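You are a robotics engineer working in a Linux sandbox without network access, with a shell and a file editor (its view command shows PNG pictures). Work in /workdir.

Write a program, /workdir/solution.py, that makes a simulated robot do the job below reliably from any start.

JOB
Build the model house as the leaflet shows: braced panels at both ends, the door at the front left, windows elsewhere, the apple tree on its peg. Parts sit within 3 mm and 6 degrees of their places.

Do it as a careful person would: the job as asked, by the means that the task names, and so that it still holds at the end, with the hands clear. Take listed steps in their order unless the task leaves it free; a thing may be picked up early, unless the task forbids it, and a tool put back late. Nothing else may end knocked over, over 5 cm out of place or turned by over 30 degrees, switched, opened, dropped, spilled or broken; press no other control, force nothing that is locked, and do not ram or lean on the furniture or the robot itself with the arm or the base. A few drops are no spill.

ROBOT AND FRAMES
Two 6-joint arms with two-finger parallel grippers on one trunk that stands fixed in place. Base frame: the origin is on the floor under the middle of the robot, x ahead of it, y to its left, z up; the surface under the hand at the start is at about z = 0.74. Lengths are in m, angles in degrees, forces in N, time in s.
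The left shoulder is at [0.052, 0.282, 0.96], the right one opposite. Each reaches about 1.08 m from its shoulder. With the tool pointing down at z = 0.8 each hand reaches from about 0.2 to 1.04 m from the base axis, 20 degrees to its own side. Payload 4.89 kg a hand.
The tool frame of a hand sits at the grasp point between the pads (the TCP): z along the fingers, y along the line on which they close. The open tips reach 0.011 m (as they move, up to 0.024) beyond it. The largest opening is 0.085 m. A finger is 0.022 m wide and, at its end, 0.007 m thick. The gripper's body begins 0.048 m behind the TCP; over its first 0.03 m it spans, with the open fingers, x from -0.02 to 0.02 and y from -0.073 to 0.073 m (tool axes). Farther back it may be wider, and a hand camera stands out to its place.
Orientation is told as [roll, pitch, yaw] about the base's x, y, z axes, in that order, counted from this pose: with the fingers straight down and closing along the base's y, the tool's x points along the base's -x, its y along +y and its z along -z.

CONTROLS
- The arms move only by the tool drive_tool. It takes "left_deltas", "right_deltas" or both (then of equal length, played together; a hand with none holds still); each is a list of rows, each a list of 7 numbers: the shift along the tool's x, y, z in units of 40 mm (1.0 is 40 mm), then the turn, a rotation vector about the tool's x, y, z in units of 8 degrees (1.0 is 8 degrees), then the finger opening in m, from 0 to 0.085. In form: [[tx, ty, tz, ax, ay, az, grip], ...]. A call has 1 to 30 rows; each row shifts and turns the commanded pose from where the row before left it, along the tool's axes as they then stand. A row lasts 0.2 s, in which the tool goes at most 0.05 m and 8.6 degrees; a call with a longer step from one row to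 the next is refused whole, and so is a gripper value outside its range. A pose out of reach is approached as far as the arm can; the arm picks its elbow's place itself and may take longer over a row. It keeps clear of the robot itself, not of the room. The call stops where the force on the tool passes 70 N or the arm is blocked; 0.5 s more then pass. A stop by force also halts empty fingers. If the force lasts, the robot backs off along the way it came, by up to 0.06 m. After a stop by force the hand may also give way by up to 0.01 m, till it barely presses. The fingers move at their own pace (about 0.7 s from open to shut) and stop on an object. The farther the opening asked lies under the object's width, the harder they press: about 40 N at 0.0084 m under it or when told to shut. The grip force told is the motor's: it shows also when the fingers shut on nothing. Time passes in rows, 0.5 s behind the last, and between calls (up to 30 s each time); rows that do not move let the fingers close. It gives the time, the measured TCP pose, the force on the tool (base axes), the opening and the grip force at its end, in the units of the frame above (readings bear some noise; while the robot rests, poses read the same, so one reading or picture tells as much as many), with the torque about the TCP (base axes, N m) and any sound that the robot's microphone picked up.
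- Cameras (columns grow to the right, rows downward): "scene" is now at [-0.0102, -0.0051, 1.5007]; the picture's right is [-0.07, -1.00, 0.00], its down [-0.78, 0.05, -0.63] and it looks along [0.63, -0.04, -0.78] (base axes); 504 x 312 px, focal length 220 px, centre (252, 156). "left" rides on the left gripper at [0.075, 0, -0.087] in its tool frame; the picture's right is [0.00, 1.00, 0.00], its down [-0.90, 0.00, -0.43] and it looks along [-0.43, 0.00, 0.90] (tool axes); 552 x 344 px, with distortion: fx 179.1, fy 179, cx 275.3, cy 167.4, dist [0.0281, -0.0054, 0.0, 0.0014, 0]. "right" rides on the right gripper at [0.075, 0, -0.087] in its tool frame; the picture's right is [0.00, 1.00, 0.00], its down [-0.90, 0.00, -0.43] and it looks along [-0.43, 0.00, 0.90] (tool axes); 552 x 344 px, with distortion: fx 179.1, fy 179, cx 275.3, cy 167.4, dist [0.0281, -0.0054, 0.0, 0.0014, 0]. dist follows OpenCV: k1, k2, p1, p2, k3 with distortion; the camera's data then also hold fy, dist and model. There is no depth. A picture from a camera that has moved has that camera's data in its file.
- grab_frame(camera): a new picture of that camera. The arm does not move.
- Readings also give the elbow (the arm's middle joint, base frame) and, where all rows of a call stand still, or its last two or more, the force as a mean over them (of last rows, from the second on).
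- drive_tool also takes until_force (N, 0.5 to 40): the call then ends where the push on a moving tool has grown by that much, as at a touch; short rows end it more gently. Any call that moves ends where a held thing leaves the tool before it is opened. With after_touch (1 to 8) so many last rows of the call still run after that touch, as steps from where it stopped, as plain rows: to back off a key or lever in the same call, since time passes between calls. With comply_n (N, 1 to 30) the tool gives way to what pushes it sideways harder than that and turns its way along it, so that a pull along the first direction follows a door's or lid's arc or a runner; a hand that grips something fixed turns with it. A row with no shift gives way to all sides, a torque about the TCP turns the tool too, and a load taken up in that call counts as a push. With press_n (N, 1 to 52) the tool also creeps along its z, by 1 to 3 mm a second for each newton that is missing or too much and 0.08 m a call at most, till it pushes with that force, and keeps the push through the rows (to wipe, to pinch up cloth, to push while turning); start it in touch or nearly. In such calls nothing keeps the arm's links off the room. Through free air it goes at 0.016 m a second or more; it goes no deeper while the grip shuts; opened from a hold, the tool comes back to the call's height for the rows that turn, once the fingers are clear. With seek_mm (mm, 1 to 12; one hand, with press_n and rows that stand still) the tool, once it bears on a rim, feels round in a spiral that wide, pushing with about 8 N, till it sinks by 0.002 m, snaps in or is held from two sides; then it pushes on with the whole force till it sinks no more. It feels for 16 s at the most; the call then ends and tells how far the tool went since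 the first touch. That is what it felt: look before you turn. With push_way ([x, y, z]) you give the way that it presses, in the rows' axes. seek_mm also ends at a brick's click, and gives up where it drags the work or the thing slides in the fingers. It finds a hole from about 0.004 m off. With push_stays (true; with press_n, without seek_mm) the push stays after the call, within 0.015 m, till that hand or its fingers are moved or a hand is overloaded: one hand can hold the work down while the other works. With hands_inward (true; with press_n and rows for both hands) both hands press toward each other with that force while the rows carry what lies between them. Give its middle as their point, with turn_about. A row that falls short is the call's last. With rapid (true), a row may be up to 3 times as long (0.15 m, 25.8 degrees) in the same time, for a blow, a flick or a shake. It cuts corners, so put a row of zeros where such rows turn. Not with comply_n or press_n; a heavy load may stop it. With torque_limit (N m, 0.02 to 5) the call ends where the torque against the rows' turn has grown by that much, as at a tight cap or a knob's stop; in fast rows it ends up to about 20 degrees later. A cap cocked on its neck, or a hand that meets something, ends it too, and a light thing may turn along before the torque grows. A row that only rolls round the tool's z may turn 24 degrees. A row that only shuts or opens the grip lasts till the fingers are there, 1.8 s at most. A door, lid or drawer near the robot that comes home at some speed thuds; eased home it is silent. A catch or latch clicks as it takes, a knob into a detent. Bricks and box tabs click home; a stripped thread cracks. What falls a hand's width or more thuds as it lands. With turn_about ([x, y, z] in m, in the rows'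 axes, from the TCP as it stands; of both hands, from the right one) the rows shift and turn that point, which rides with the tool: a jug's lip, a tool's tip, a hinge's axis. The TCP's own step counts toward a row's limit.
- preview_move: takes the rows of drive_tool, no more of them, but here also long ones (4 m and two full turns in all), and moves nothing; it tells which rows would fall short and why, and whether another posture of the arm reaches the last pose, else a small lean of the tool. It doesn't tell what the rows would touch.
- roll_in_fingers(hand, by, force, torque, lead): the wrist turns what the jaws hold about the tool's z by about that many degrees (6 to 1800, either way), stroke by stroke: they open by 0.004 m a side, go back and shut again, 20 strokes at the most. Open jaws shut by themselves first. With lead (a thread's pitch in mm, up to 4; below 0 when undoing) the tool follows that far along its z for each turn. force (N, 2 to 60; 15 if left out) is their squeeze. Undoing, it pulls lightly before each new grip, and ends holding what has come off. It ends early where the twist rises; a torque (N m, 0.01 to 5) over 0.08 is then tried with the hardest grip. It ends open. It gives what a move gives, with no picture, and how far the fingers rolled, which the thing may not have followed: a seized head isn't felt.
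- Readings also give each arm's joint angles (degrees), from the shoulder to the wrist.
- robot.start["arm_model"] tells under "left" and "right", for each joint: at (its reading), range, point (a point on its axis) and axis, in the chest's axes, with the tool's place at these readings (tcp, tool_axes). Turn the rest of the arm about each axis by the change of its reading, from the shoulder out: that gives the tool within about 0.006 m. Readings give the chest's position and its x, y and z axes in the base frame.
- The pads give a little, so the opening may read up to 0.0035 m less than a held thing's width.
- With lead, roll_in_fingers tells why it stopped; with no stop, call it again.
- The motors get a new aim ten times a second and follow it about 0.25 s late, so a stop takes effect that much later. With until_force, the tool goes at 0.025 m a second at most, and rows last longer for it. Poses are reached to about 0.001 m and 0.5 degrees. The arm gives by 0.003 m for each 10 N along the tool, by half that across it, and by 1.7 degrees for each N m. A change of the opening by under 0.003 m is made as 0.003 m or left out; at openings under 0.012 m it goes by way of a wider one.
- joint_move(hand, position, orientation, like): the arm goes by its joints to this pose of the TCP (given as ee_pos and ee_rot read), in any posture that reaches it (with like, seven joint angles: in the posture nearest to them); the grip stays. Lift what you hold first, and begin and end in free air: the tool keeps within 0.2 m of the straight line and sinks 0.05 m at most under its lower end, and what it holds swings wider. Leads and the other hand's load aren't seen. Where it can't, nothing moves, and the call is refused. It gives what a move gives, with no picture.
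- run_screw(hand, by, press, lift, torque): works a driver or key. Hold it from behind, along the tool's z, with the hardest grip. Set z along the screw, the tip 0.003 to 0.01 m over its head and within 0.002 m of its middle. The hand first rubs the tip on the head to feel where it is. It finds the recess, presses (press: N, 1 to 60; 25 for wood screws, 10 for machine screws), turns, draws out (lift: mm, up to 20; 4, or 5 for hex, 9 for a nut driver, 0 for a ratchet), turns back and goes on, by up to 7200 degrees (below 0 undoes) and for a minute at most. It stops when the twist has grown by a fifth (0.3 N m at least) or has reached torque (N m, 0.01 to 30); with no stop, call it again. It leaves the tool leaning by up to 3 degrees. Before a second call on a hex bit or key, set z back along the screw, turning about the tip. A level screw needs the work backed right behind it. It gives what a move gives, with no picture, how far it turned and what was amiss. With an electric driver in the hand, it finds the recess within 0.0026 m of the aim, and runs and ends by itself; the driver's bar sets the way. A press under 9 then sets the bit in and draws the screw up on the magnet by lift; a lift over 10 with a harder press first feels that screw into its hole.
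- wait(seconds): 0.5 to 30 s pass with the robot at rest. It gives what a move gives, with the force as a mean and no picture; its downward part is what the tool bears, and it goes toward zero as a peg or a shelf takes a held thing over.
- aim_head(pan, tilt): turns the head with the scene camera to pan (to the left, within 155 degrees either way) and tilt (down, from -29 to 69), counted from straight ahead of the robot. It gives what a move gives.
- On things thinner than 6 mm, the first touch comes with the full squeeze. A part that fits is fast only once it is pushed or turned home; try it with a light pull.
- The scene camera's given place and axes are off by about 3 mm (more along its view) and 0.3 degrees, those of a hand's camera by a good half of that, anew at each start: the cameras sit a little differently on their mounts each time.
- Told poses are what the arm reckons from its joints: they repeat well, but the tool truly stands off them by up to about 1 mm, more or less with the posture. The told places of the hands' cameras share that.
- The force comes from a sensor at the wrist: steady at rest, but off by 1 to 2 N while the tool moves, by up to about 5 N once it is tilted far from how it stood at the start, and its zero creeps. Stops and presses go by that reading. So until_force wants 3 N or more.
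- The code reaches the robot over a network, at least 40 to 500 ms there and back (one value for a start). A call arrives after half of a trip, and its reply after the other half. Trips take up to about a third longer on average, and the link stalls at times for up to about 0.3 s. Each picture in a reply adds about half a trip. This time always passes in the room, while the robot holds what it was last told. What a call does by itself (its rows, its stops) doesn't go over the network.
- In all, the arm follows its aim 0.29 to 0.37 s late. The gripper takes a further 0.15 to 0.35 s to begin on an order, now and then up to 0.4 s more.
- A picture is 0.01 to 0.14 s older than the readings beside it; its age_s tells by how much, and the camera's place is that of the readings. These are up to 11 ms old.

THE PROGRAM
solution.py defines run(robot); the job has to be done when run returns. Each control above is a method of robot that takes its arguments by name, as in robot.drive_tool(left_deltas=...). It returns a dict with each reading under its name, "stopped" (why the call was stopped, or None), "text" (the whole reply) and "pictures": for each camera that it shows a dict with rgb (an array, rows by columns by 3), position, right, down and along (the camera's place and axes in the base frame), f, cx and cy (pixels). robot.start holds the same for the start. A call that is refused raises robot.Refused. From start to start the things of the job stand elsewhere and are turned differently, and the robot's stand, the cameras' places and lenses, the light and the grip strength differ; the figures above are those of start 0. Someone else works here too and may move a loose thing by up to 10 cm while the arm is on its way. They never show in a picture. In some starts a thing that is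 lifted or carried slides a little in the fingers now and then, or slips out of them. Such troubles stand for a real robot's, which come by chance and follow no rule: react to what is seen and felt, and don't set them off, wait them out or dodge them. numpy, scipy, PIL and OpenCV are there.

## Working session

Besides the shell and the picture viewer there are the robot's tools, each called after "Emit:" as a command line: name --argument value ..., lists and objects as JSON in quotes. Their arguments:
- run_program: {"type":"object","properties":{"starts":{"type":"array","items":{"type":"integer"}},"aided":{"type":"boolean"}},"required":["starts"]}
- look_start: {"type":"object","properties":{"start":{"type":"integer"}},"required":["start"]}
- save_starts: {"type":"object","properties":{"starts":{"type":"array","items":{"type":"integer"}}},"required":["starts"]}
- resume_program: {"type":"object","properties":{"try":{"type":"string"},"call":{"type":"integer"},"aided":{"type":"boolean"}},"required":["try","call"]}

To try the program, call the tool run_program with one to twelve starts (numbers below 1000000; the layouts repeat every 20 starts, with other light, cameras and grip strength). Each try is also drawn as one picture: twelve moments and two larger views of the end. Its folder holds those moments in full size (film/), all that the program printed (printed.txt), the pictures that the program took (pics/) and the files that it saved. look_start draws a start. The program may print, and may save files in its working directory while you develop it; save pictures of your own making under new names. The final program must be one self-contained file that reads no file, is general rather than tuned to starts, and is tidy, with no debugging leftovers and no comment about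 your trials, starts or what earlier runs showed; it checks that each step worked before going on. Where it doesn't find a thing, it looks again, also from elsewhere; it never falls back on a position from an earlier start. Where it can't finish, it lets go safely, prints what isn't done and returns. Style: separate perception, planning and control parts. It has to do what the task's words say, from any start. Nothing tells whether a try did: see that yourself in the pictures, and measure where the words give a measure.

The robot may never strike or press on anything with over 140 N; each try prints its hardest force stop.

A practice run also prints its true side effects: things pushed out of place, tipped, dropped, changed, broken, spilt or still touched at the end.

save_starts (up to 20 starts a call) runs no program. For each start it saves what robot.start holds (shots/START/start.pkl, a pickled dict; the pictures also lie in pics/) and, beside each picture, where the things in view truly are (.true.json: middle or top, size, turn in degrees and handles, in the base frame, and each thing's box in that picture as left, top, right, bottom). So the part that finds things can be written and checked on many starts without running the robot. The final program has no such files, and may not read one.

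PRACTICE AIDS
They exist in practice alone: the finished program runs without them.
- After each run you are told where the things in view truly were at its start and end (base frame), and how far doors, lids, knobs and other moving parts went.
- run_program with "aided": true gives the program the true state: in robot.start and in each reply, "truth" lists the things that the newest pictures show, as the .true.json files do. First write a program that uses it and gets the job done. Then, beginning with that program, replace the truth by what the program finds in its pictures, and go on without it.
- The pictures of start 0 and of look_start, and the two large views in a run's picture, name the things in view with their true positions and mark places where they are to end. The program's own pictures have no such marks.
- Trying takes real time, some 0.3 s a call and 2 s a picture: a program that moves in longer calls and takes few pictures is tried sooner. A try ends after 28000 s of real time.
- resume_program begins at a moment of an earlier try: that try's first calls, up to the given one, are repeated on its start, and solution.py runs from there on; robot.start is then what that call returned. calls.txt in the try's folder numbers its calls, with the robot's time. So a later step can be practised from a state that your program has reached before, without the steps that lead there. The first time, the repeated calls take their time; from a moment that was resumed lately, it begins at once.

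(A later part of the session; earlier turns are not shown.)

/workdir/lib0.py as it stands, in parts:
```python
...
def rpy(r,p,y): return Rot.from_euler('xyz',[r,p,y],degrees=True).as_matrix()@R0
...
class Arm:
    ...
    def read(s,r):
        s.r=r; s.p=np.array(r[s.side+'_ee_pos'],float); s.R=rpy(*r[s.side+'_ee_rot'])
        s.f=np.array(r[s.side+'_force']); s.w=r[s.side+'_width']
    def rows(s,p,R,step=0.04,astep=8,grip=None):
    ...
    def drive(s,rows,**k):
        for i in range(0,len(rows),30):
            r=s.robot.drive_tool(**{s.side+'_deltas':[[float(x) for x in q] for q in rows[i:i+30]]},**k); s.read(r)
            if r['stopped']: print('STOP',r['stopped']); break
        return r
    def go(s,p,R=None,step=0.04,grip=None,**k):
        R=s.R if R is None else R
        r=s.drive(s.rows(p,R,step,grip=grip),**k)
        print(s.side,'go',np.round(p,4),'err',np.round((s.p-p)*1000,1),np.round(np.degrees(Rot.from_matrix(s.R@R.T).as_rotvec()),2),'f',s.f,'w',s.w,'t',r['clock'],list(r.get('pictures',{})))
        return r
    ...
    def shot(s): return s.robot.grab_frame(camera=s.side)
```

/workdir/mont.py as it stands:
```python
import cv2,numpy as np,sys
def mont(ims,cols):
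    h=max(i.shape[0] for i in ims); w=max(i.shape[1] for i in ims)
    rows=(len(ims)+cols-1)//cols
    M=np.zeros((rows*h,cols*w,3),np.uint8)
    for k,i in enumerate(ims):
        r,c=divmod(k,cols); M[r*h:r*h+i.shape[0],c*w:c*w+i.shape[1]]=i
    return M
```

View /workdir/v/post.png

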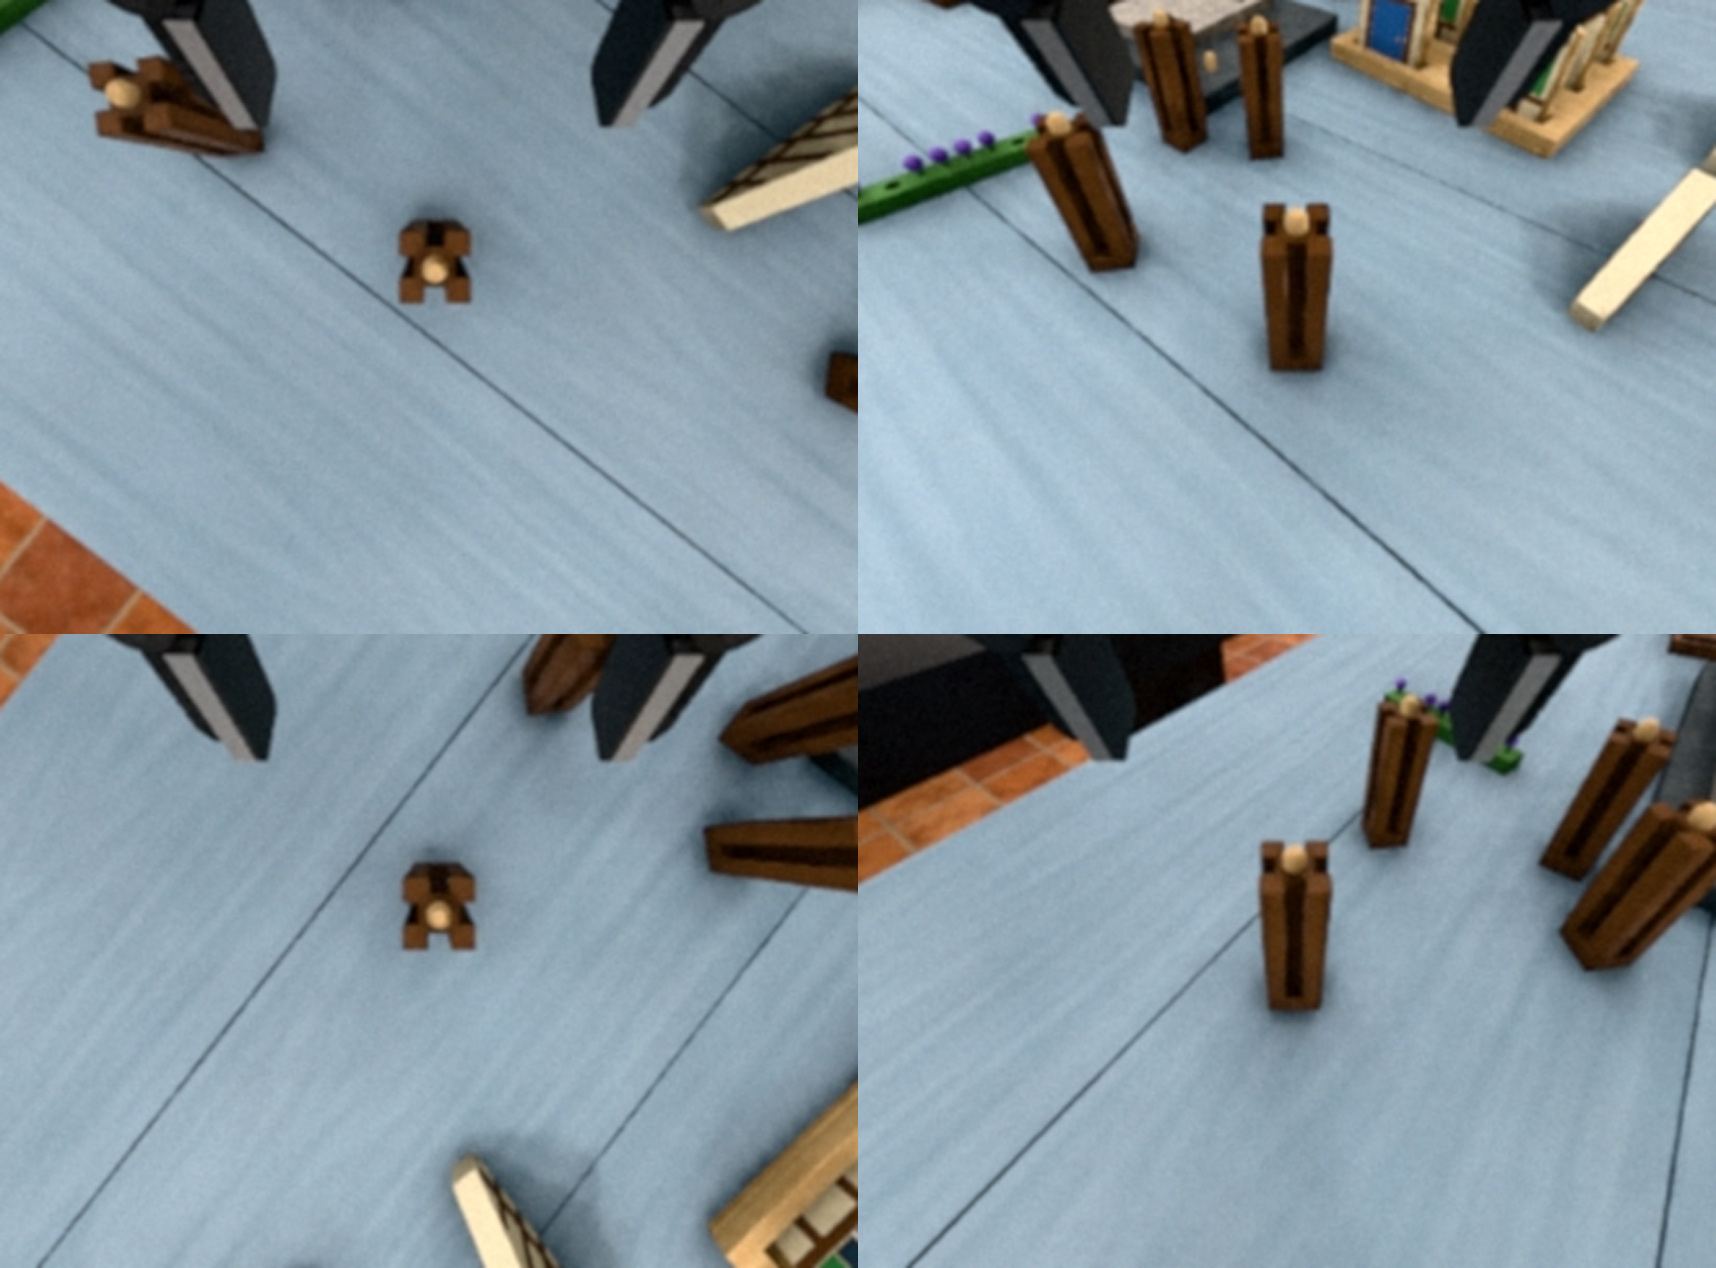

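View /workdir/v/rack.png

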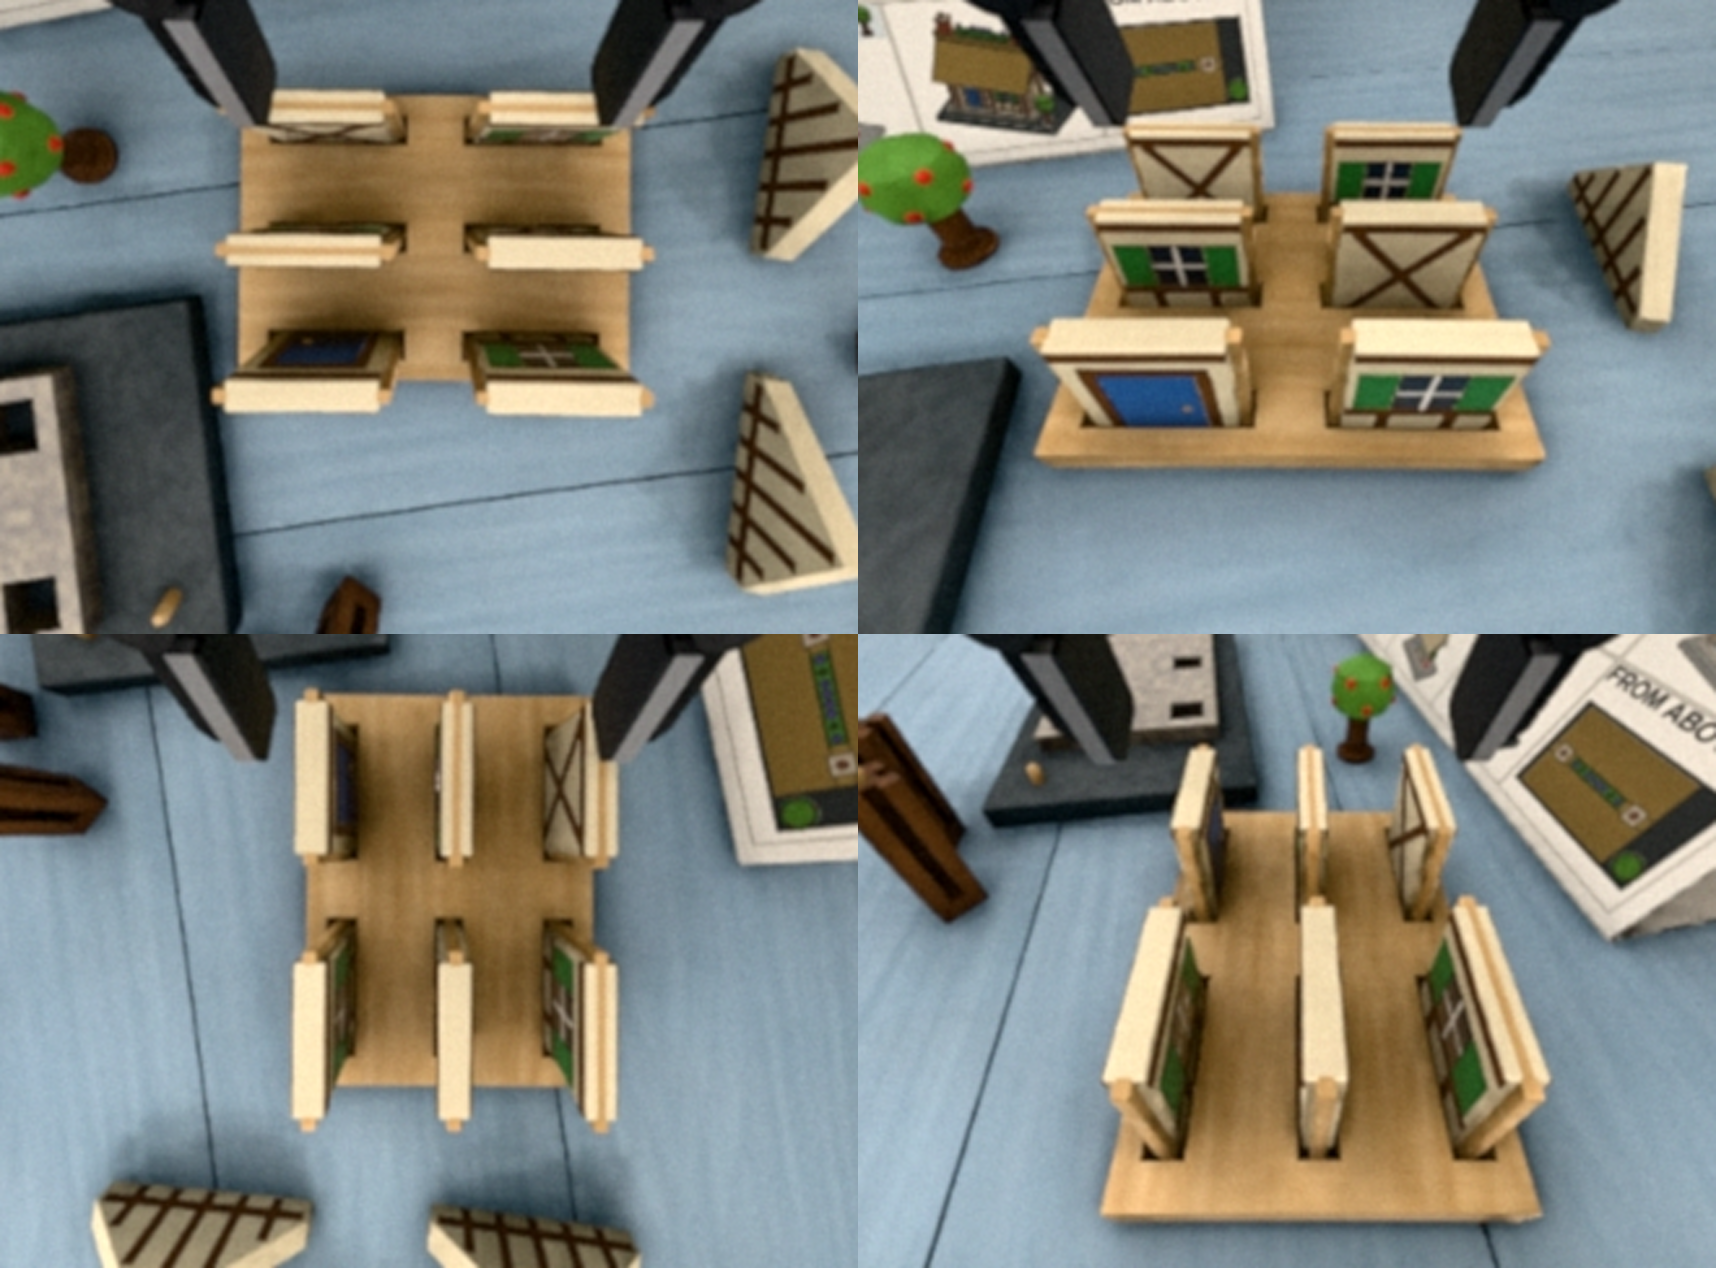

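View /workdir/v/base.png

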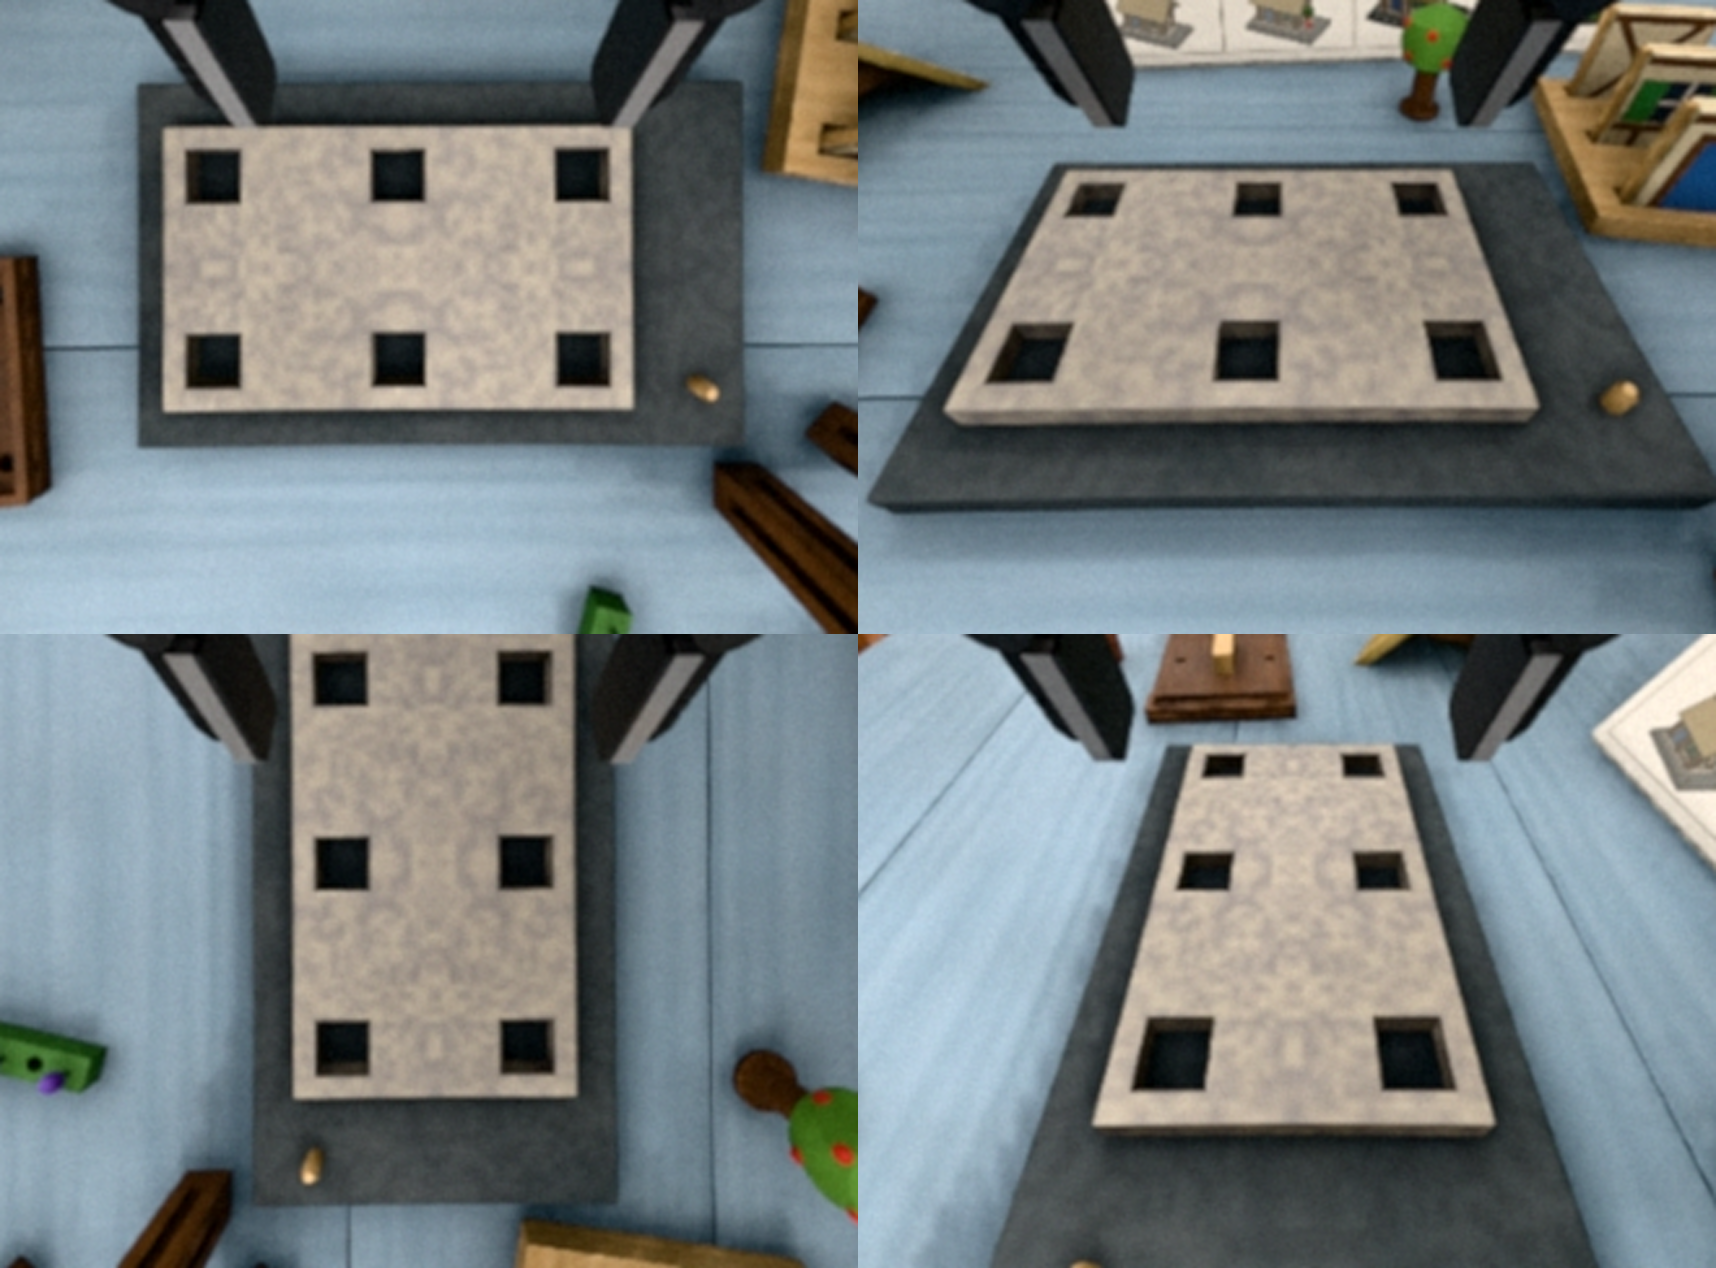

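View /workdir/v/loft.png

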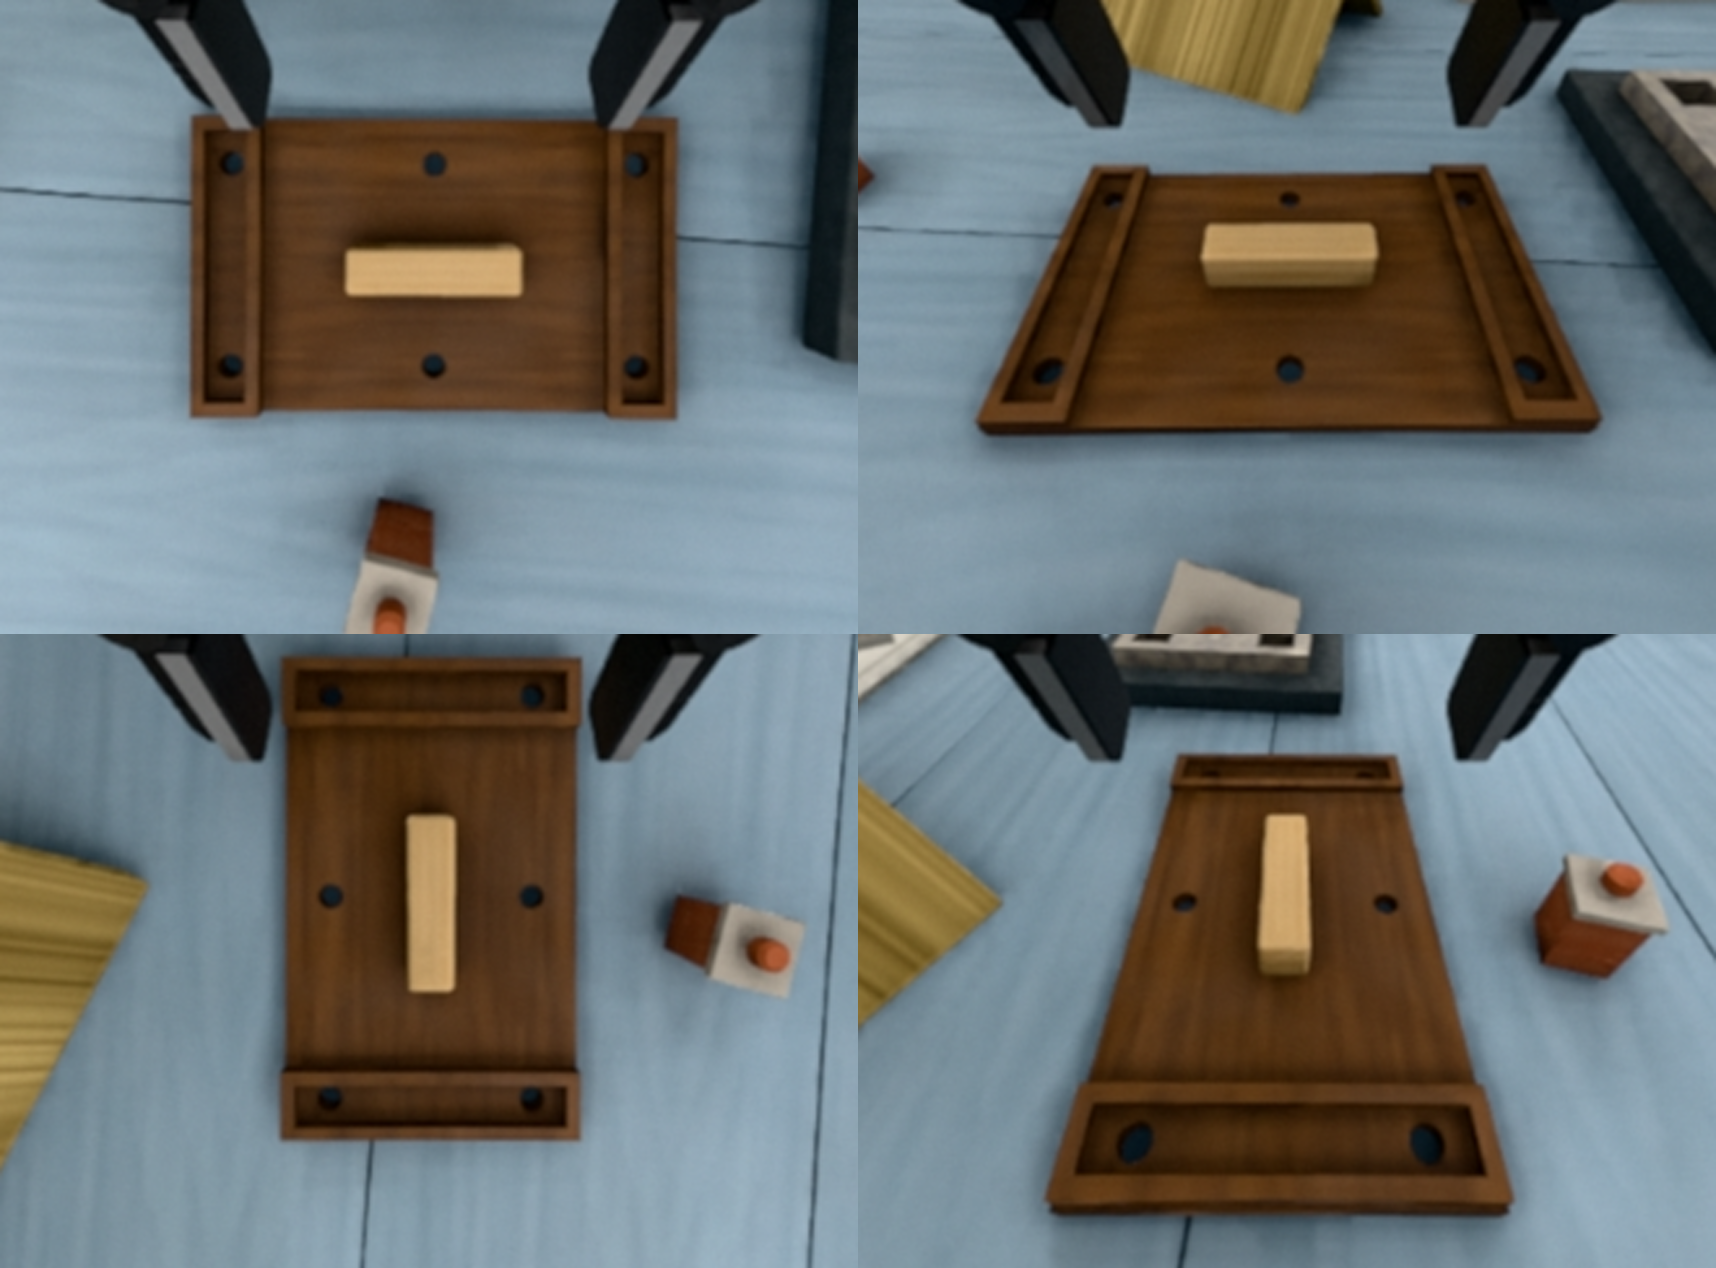

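View /workdir/v/roof.png

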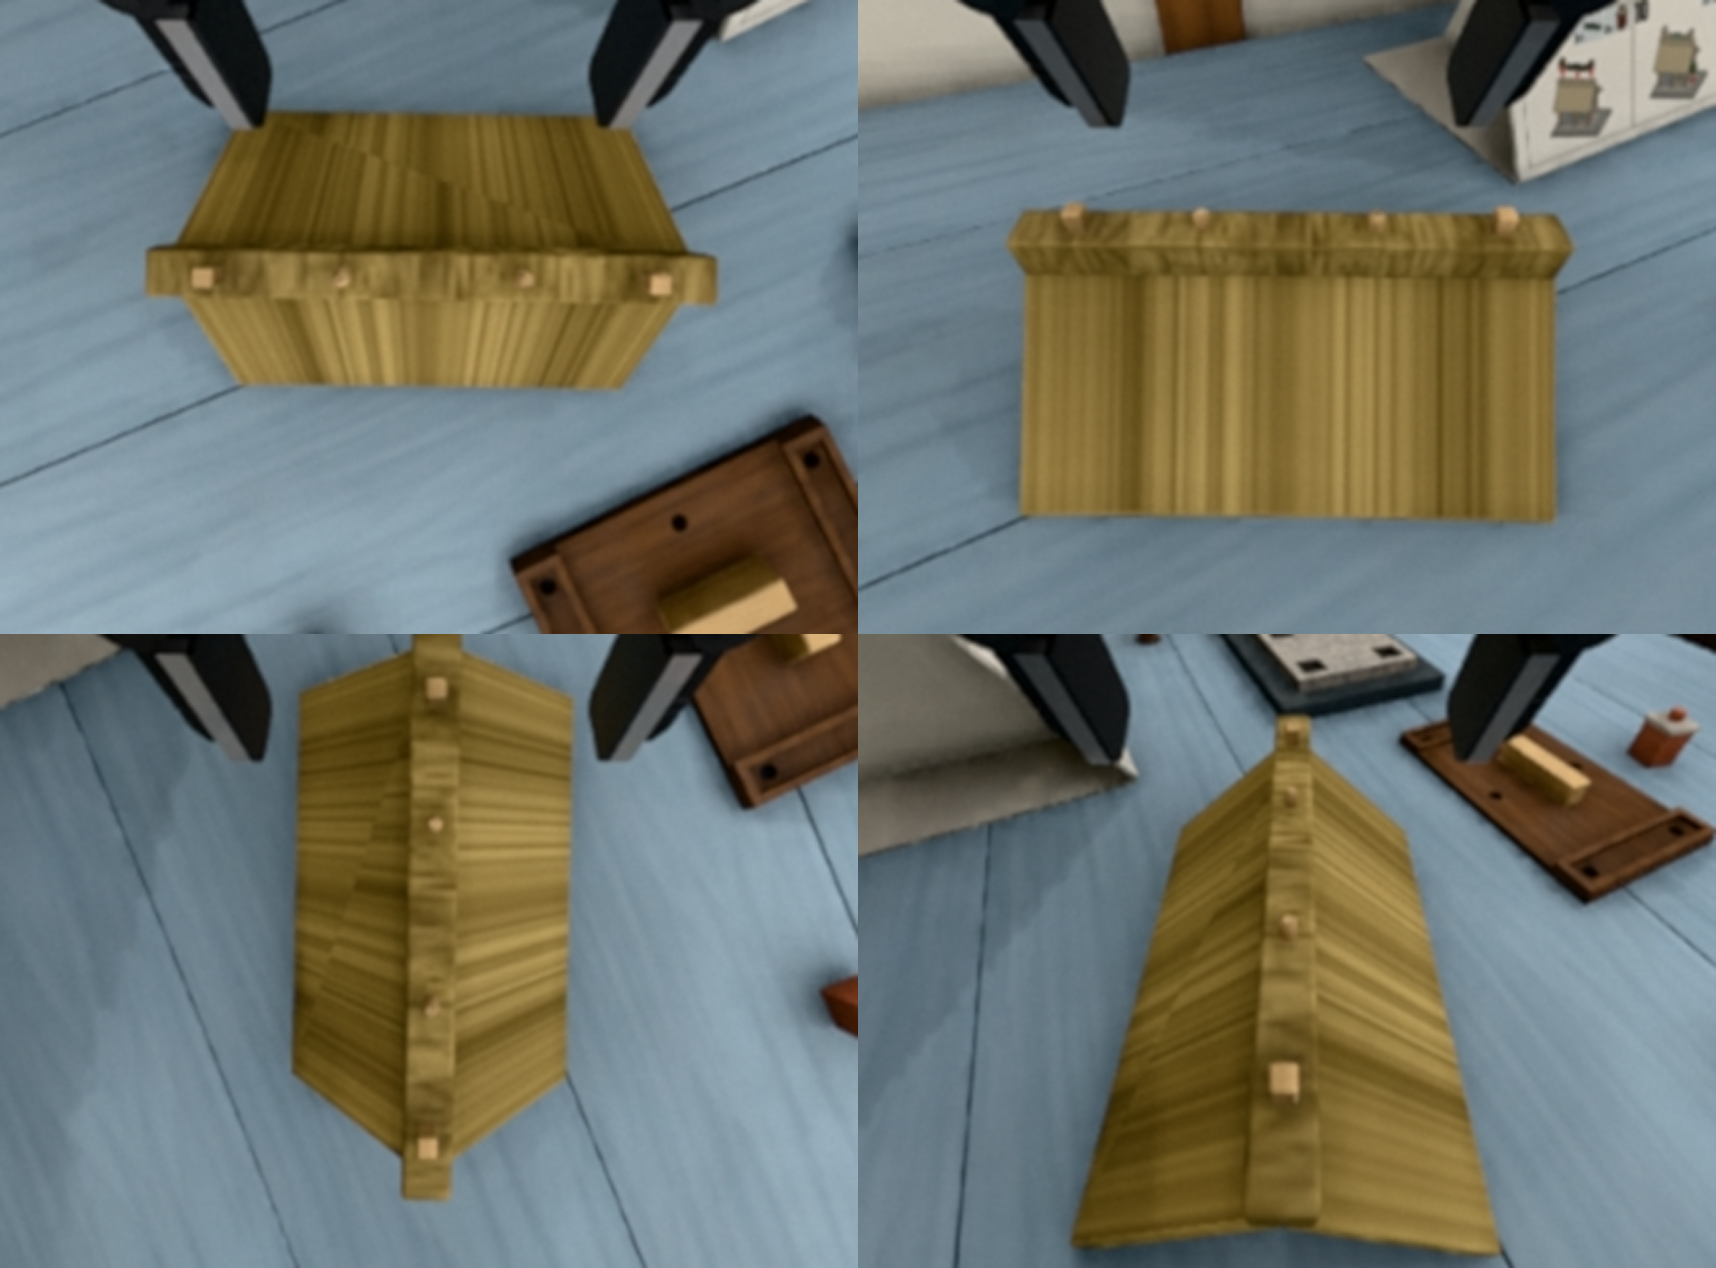

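```bash
cd /workdir; python3 -c "
from mont import *
ims=[]
for n,ks in [('gable',[0,1,2,3]),('ridge',[0,1,2,3]),('chim',[0,1,3]),('tree',[1])]:
    for k in ks:
        i=cv2.rotate(cv2.imread(f'runs/004_start0/{n}{k}.png'),cv2.ROTATE_180)[128:278,200:355]
        ims.append(cv2.resize(i,None,fx=3,fy=3,interpolation=cv2.INTER_CUBIC))
cv2.imwrite(f'v/a.png',mont(ims,4))
"
```

```text
(no output)
```

View /workdir/v/a.png

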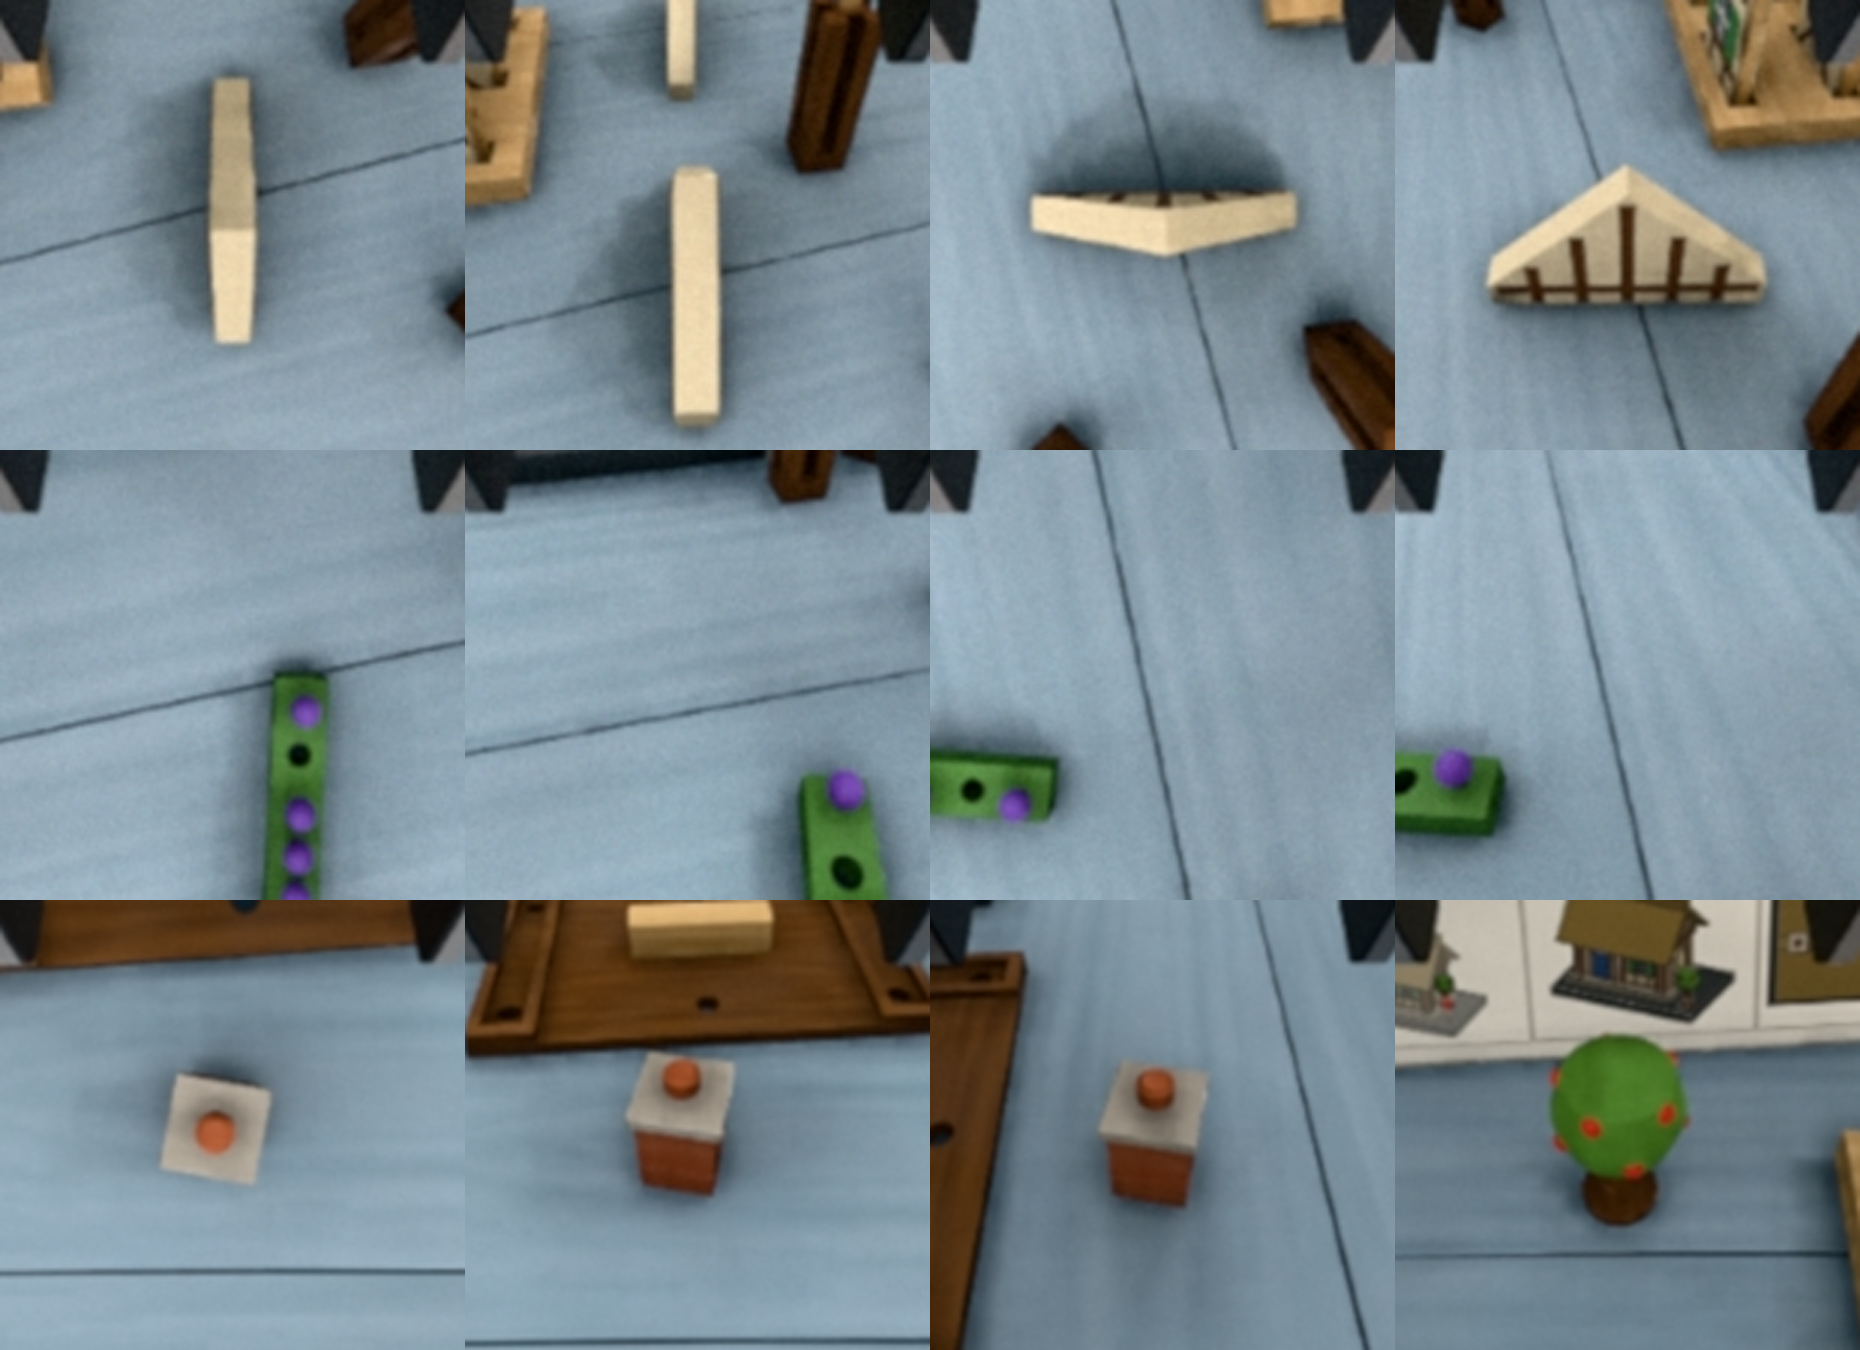

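```bash
cd /workdir; cat lib0.py > solution.py; cat >> solution.py <<'E'
def run(robot):
    A=Arm(robot,'right')
    def show(t): print(t,np.round((A.p-P)*1000,1),A.r['right_ee_rot'],A.r['right_force'],A.r['right_moment'],A.r['right_width'],A.r['clock'])
    P=np.array([0.6,-0.05,0.9])
    A.go(P,rpy(0,0,0)); show('go')
    for i in range(3): A.read(robot.wait(seconds=0.5)); show('wait')
    for i in range(3): A.drive([[0,0,0,0,0,0,0.085]]); show('zero')
    for i in range(6): A.drive([[-0.005,0,0,0,0,0,0.085]]); show('x+0.2')
    for i in range(4): A.drive([[0,0.0125,0,0,0,0,0.085]]); show('y+0.5')
    for i in range(4): A.drive([[0,0,0.05,0,0,0,0.085]]); show('z-2')
    for i in range(4): A.drive([[0,0,0.1,0,0,0,0.085]]*2,until_force=4); show('z-8 uf')
    for i in range(4): A.drive([[0,0,-0.2,0,0,0,0.085]]); show('z+8')
    for i in range(5): A.drive(A.rows(P,rpy(0,0,0))); show('servo')
    for i in range(3):
        A.drive([[0,0,-1,0,0,0,0.085]]*2); show('up')
        A.drive([[0,0,1,0,0,0,0.085]]*2); show('down')
    for g in (0.05,0.03,0.02,0.0,0.085):
        A.drive([[0,0,0,0,0,0,g]]); show('grip'); A.shot()
    print(A.r['text'])
    print(robot.preview_move(right_deltas=[[-15,0,0,0,0,0,0.085]]))
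    print(robot.preview_move(right_deltas=[[-1,0,0,0,0,0,0.085],[0,0,0,0,0,25,0.085]]))
    print(robot.preview_move(right_deltas=[[-1,0,0,0,0,0,0.085]]))
E
```

```text
(no output)
```

Emit:
run_program --starts '[0]'

```text
start 0: the program ran to its end; ended at 55 s after 53 calls; force stops 0; side effects: none; picture: runs/005_start0/film.png
truly, at the start (base frame, m): slate base middle [0.615, -0.002, 0.755], turned -90.0 degrees; grooved post middle [0.438, -0.284, 0.783], turned -142.0 degrees; grooved post middle [0.509, -0.141, 0.783], turned -90.0 degrees; grooved post middle [0.621, -0.459, 0.783], turned 83.0 degrees; grooved post middle [0.423, -0.181, 0.783], turned 45.0 degrees; grooved post middle [0.534, -0.187, 0.783], turned 46.0 degrees; grooved post middle [0.507, -0.472, 0.783], turned -151.0 degrees; braced panel middle [0.701, -0.296, 0.779], turned -98.0 degrees; braced panel middle [0.763, -0.215, 0.779], turned -98.0 degrees; window panel middle [0.75, -0.304, 0.779], turned -98.0 degrees; window panel middle [0.651, -0.289, 0.779], turned -98.0 degrees; window panel middle [0.714, -0.207, 0.779], turned -98.0 degrees; door panel middle [0.664, -0.2, 0.779], turned -98.0 degrees; loft floor middle [0.557, 0.272, 0.752], turned -86.0 degrees; gable middle [0.572, -0.388, 0.771], turned -105.0 degrees; gable middle [0.723, -0.423, 0.771], turned -106.0 degrees
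truly, at the end (base frame, m): slate base middle [0.615, -0.002, 0.755], turned -90.0 degrees; grooved post middle [0.438, -0.284, 0.783], turned -142.0 degrees; grooved post middle [0.509, -0.141, 0.783], turned -90.0 degrees; grooved post middle [0.621, -0.459, 0.783], turned 83.0 degrees; grooved post middle [0.423, -0.181, 0.783], turned 45.0 degrees; grooved post middle [0.534, -0.187, 0.783], turned 46.0 degrees; grooved post middle [0.507, -0.472, 0.783], turned -151.0 degrees; braced panel middle [0.701, -0.296, 0.779], turned -98.0 degrees; braced panel middle [0.763, -0.215, 0.779], turned -98.0 degrees; window panel middle [0.75, -0.304, 0.779], turned -98.0 degrees; window panel middle [0.651, -0.289, 0.779], turned -98.0 degrees; window panel middle [0.714, -0.207, 0.779], turned -98.0 degrees; door panel middle [0.664, -0.2, 0.779], turned -98.0 degrees; loft floor middle [0.557, 0.272, 0.752], turned -86.0 degrees; gable middle [0.572, -0.388, 0.771], turned -105.0 degrees; gable middle [0.723, -0.423, 0.771], turned -106.0 degrees
] [-0.01, 0.0, 0.01] 0.0853 40.1
up [-0.2  0.2 80. ] [0.1, 0.2, 0.1] [-0.5, -0.4, 0.0] [0.07, -0.04, 0.0] 0.0853 41.3
down [-0.5  0.8  0.4] [0.0, 0.3, 0.1] [-0.1, -0.5, 0.6] [0.09, -0.01, 0.02] 0.0853 42.5
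up [ 0.1 -0.2 80.7] [0.1, 0.2, 0.0] [-0.4, -0.3, 0.1] [0.05, -0.02, 0.0] 0.0853 43.8
down [-0.6  0.2  0.7] [0.0, 0.3, 0.1] [0.2, 0.1, 0.7] [0.01, 0.04, 0.02] 0.0853 45.0
grip [-0.6  0.2  0.7] [0.0, 0.3, 0.1] [-0.3, 0.1, 0.9] [0.0, -0.02, 0.02] 0.05 46.7
grip [-0.6  0.2  0.7] [0.0, 0.3, 0.1] [-0.2, 0.0, 0.2] [0.01, 0.0, 0.02] 0.03 48.4
grip [-0.6  0.2  0.7] [0.0, 0.3, 0.1] [0.0, 0.0, 0.9] [0.01, 0.03, 0.01] 0.02 49.9
grip [-0.6  0.2  0.7] [0.0, 0.3, 0.1] [-0.1, 0.0, 0.6] [0.0, 0.0, 0.02] 0.0 51.5
grip [-0.6  0.2  0.7] [0.0, 0.3, 0.1] [0.0, 0.1, 0.7] [-0.01, 0.02, 0.02] 0.0853 53.6
clock: 53.6
left_ee_pos: [0.6826, 0.2491, 1.0361]
left_ee_rot: [0.0, 0.0, 0.0]
left_force: [-0.4, -0.1, -0.2]
left_mean force: [-0.38, -0.17, -0.17]
left_moment: [0.03, -0.05, 0.0]
left_width: 0.0853
left_grasp_force: 0.0
left_joint angles: [3.4, 20.3, 0.0, 81.5, 101.8, 90.0, 3.4]
left_elbow: [0.207, 0.4041, 1.358]
right_ee_pos: [0.5994, -0.0498, 0.9007]
right_ee_rot: [0.0, 0.3, 0.1]
right_force: [0.0, 0.1, 0.7]
right_mean force: [-0.09, 0.07, 0.74]
right_moment: [-0.01, 0.02, 0.02]
right_width: 0.0853
right_grasp_force: 0.1
right_joint angles: [22.6, 28.0, 0.0, 91.3, 119.1, 89.9, 22.5]
right_elbow: [0.2421, -0.3367, 1.335]
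right joints allow a turn about the tool's z of: [150.0, -190.0]
chest position: [0.0001, 0.0002, 0.96]
chest axes: [[1.0, 0.0, 0.0], [0.0, 1.0, 0.0], [0.0, 0.0, 1.0]]
head pan, tilt: [-3.9, 51.1]
{'stopped': None, 'text': 'right hand would fall short: row 1 (row 1: joint 3 at its end (1 is at the shoulder); short by 0.311 m and 0.0 degrees; no clear posture reaches the last pose from here)', 'right hand would fall short': 'row 1 (row 1: joint 3 at its end (1 is at the shoulder); short by 0.311 m and 0.0 degrees; no clear posture reaches the last pose from here)', 'pictures': {}}
{'stopped': None, 'text': 'right hand would fall short: row 2 (row 2: joint 6 at its end (1 is at the shoulder); short by 0.001 m and 46.0 degrees; another posture of the arm reaches the last pose)', 'right hand would fall short': 'row 2 (row 2: joint 6 at its end (1 is at the shoulder); short by 0.001 m and 46.0 degrees; another posture of the arm reaches the last pose)', 'pictures': {}}
{'stopped': None, 'text': 'every row is in reach', 'every row is in reach': '', 'pictures': {}}
```

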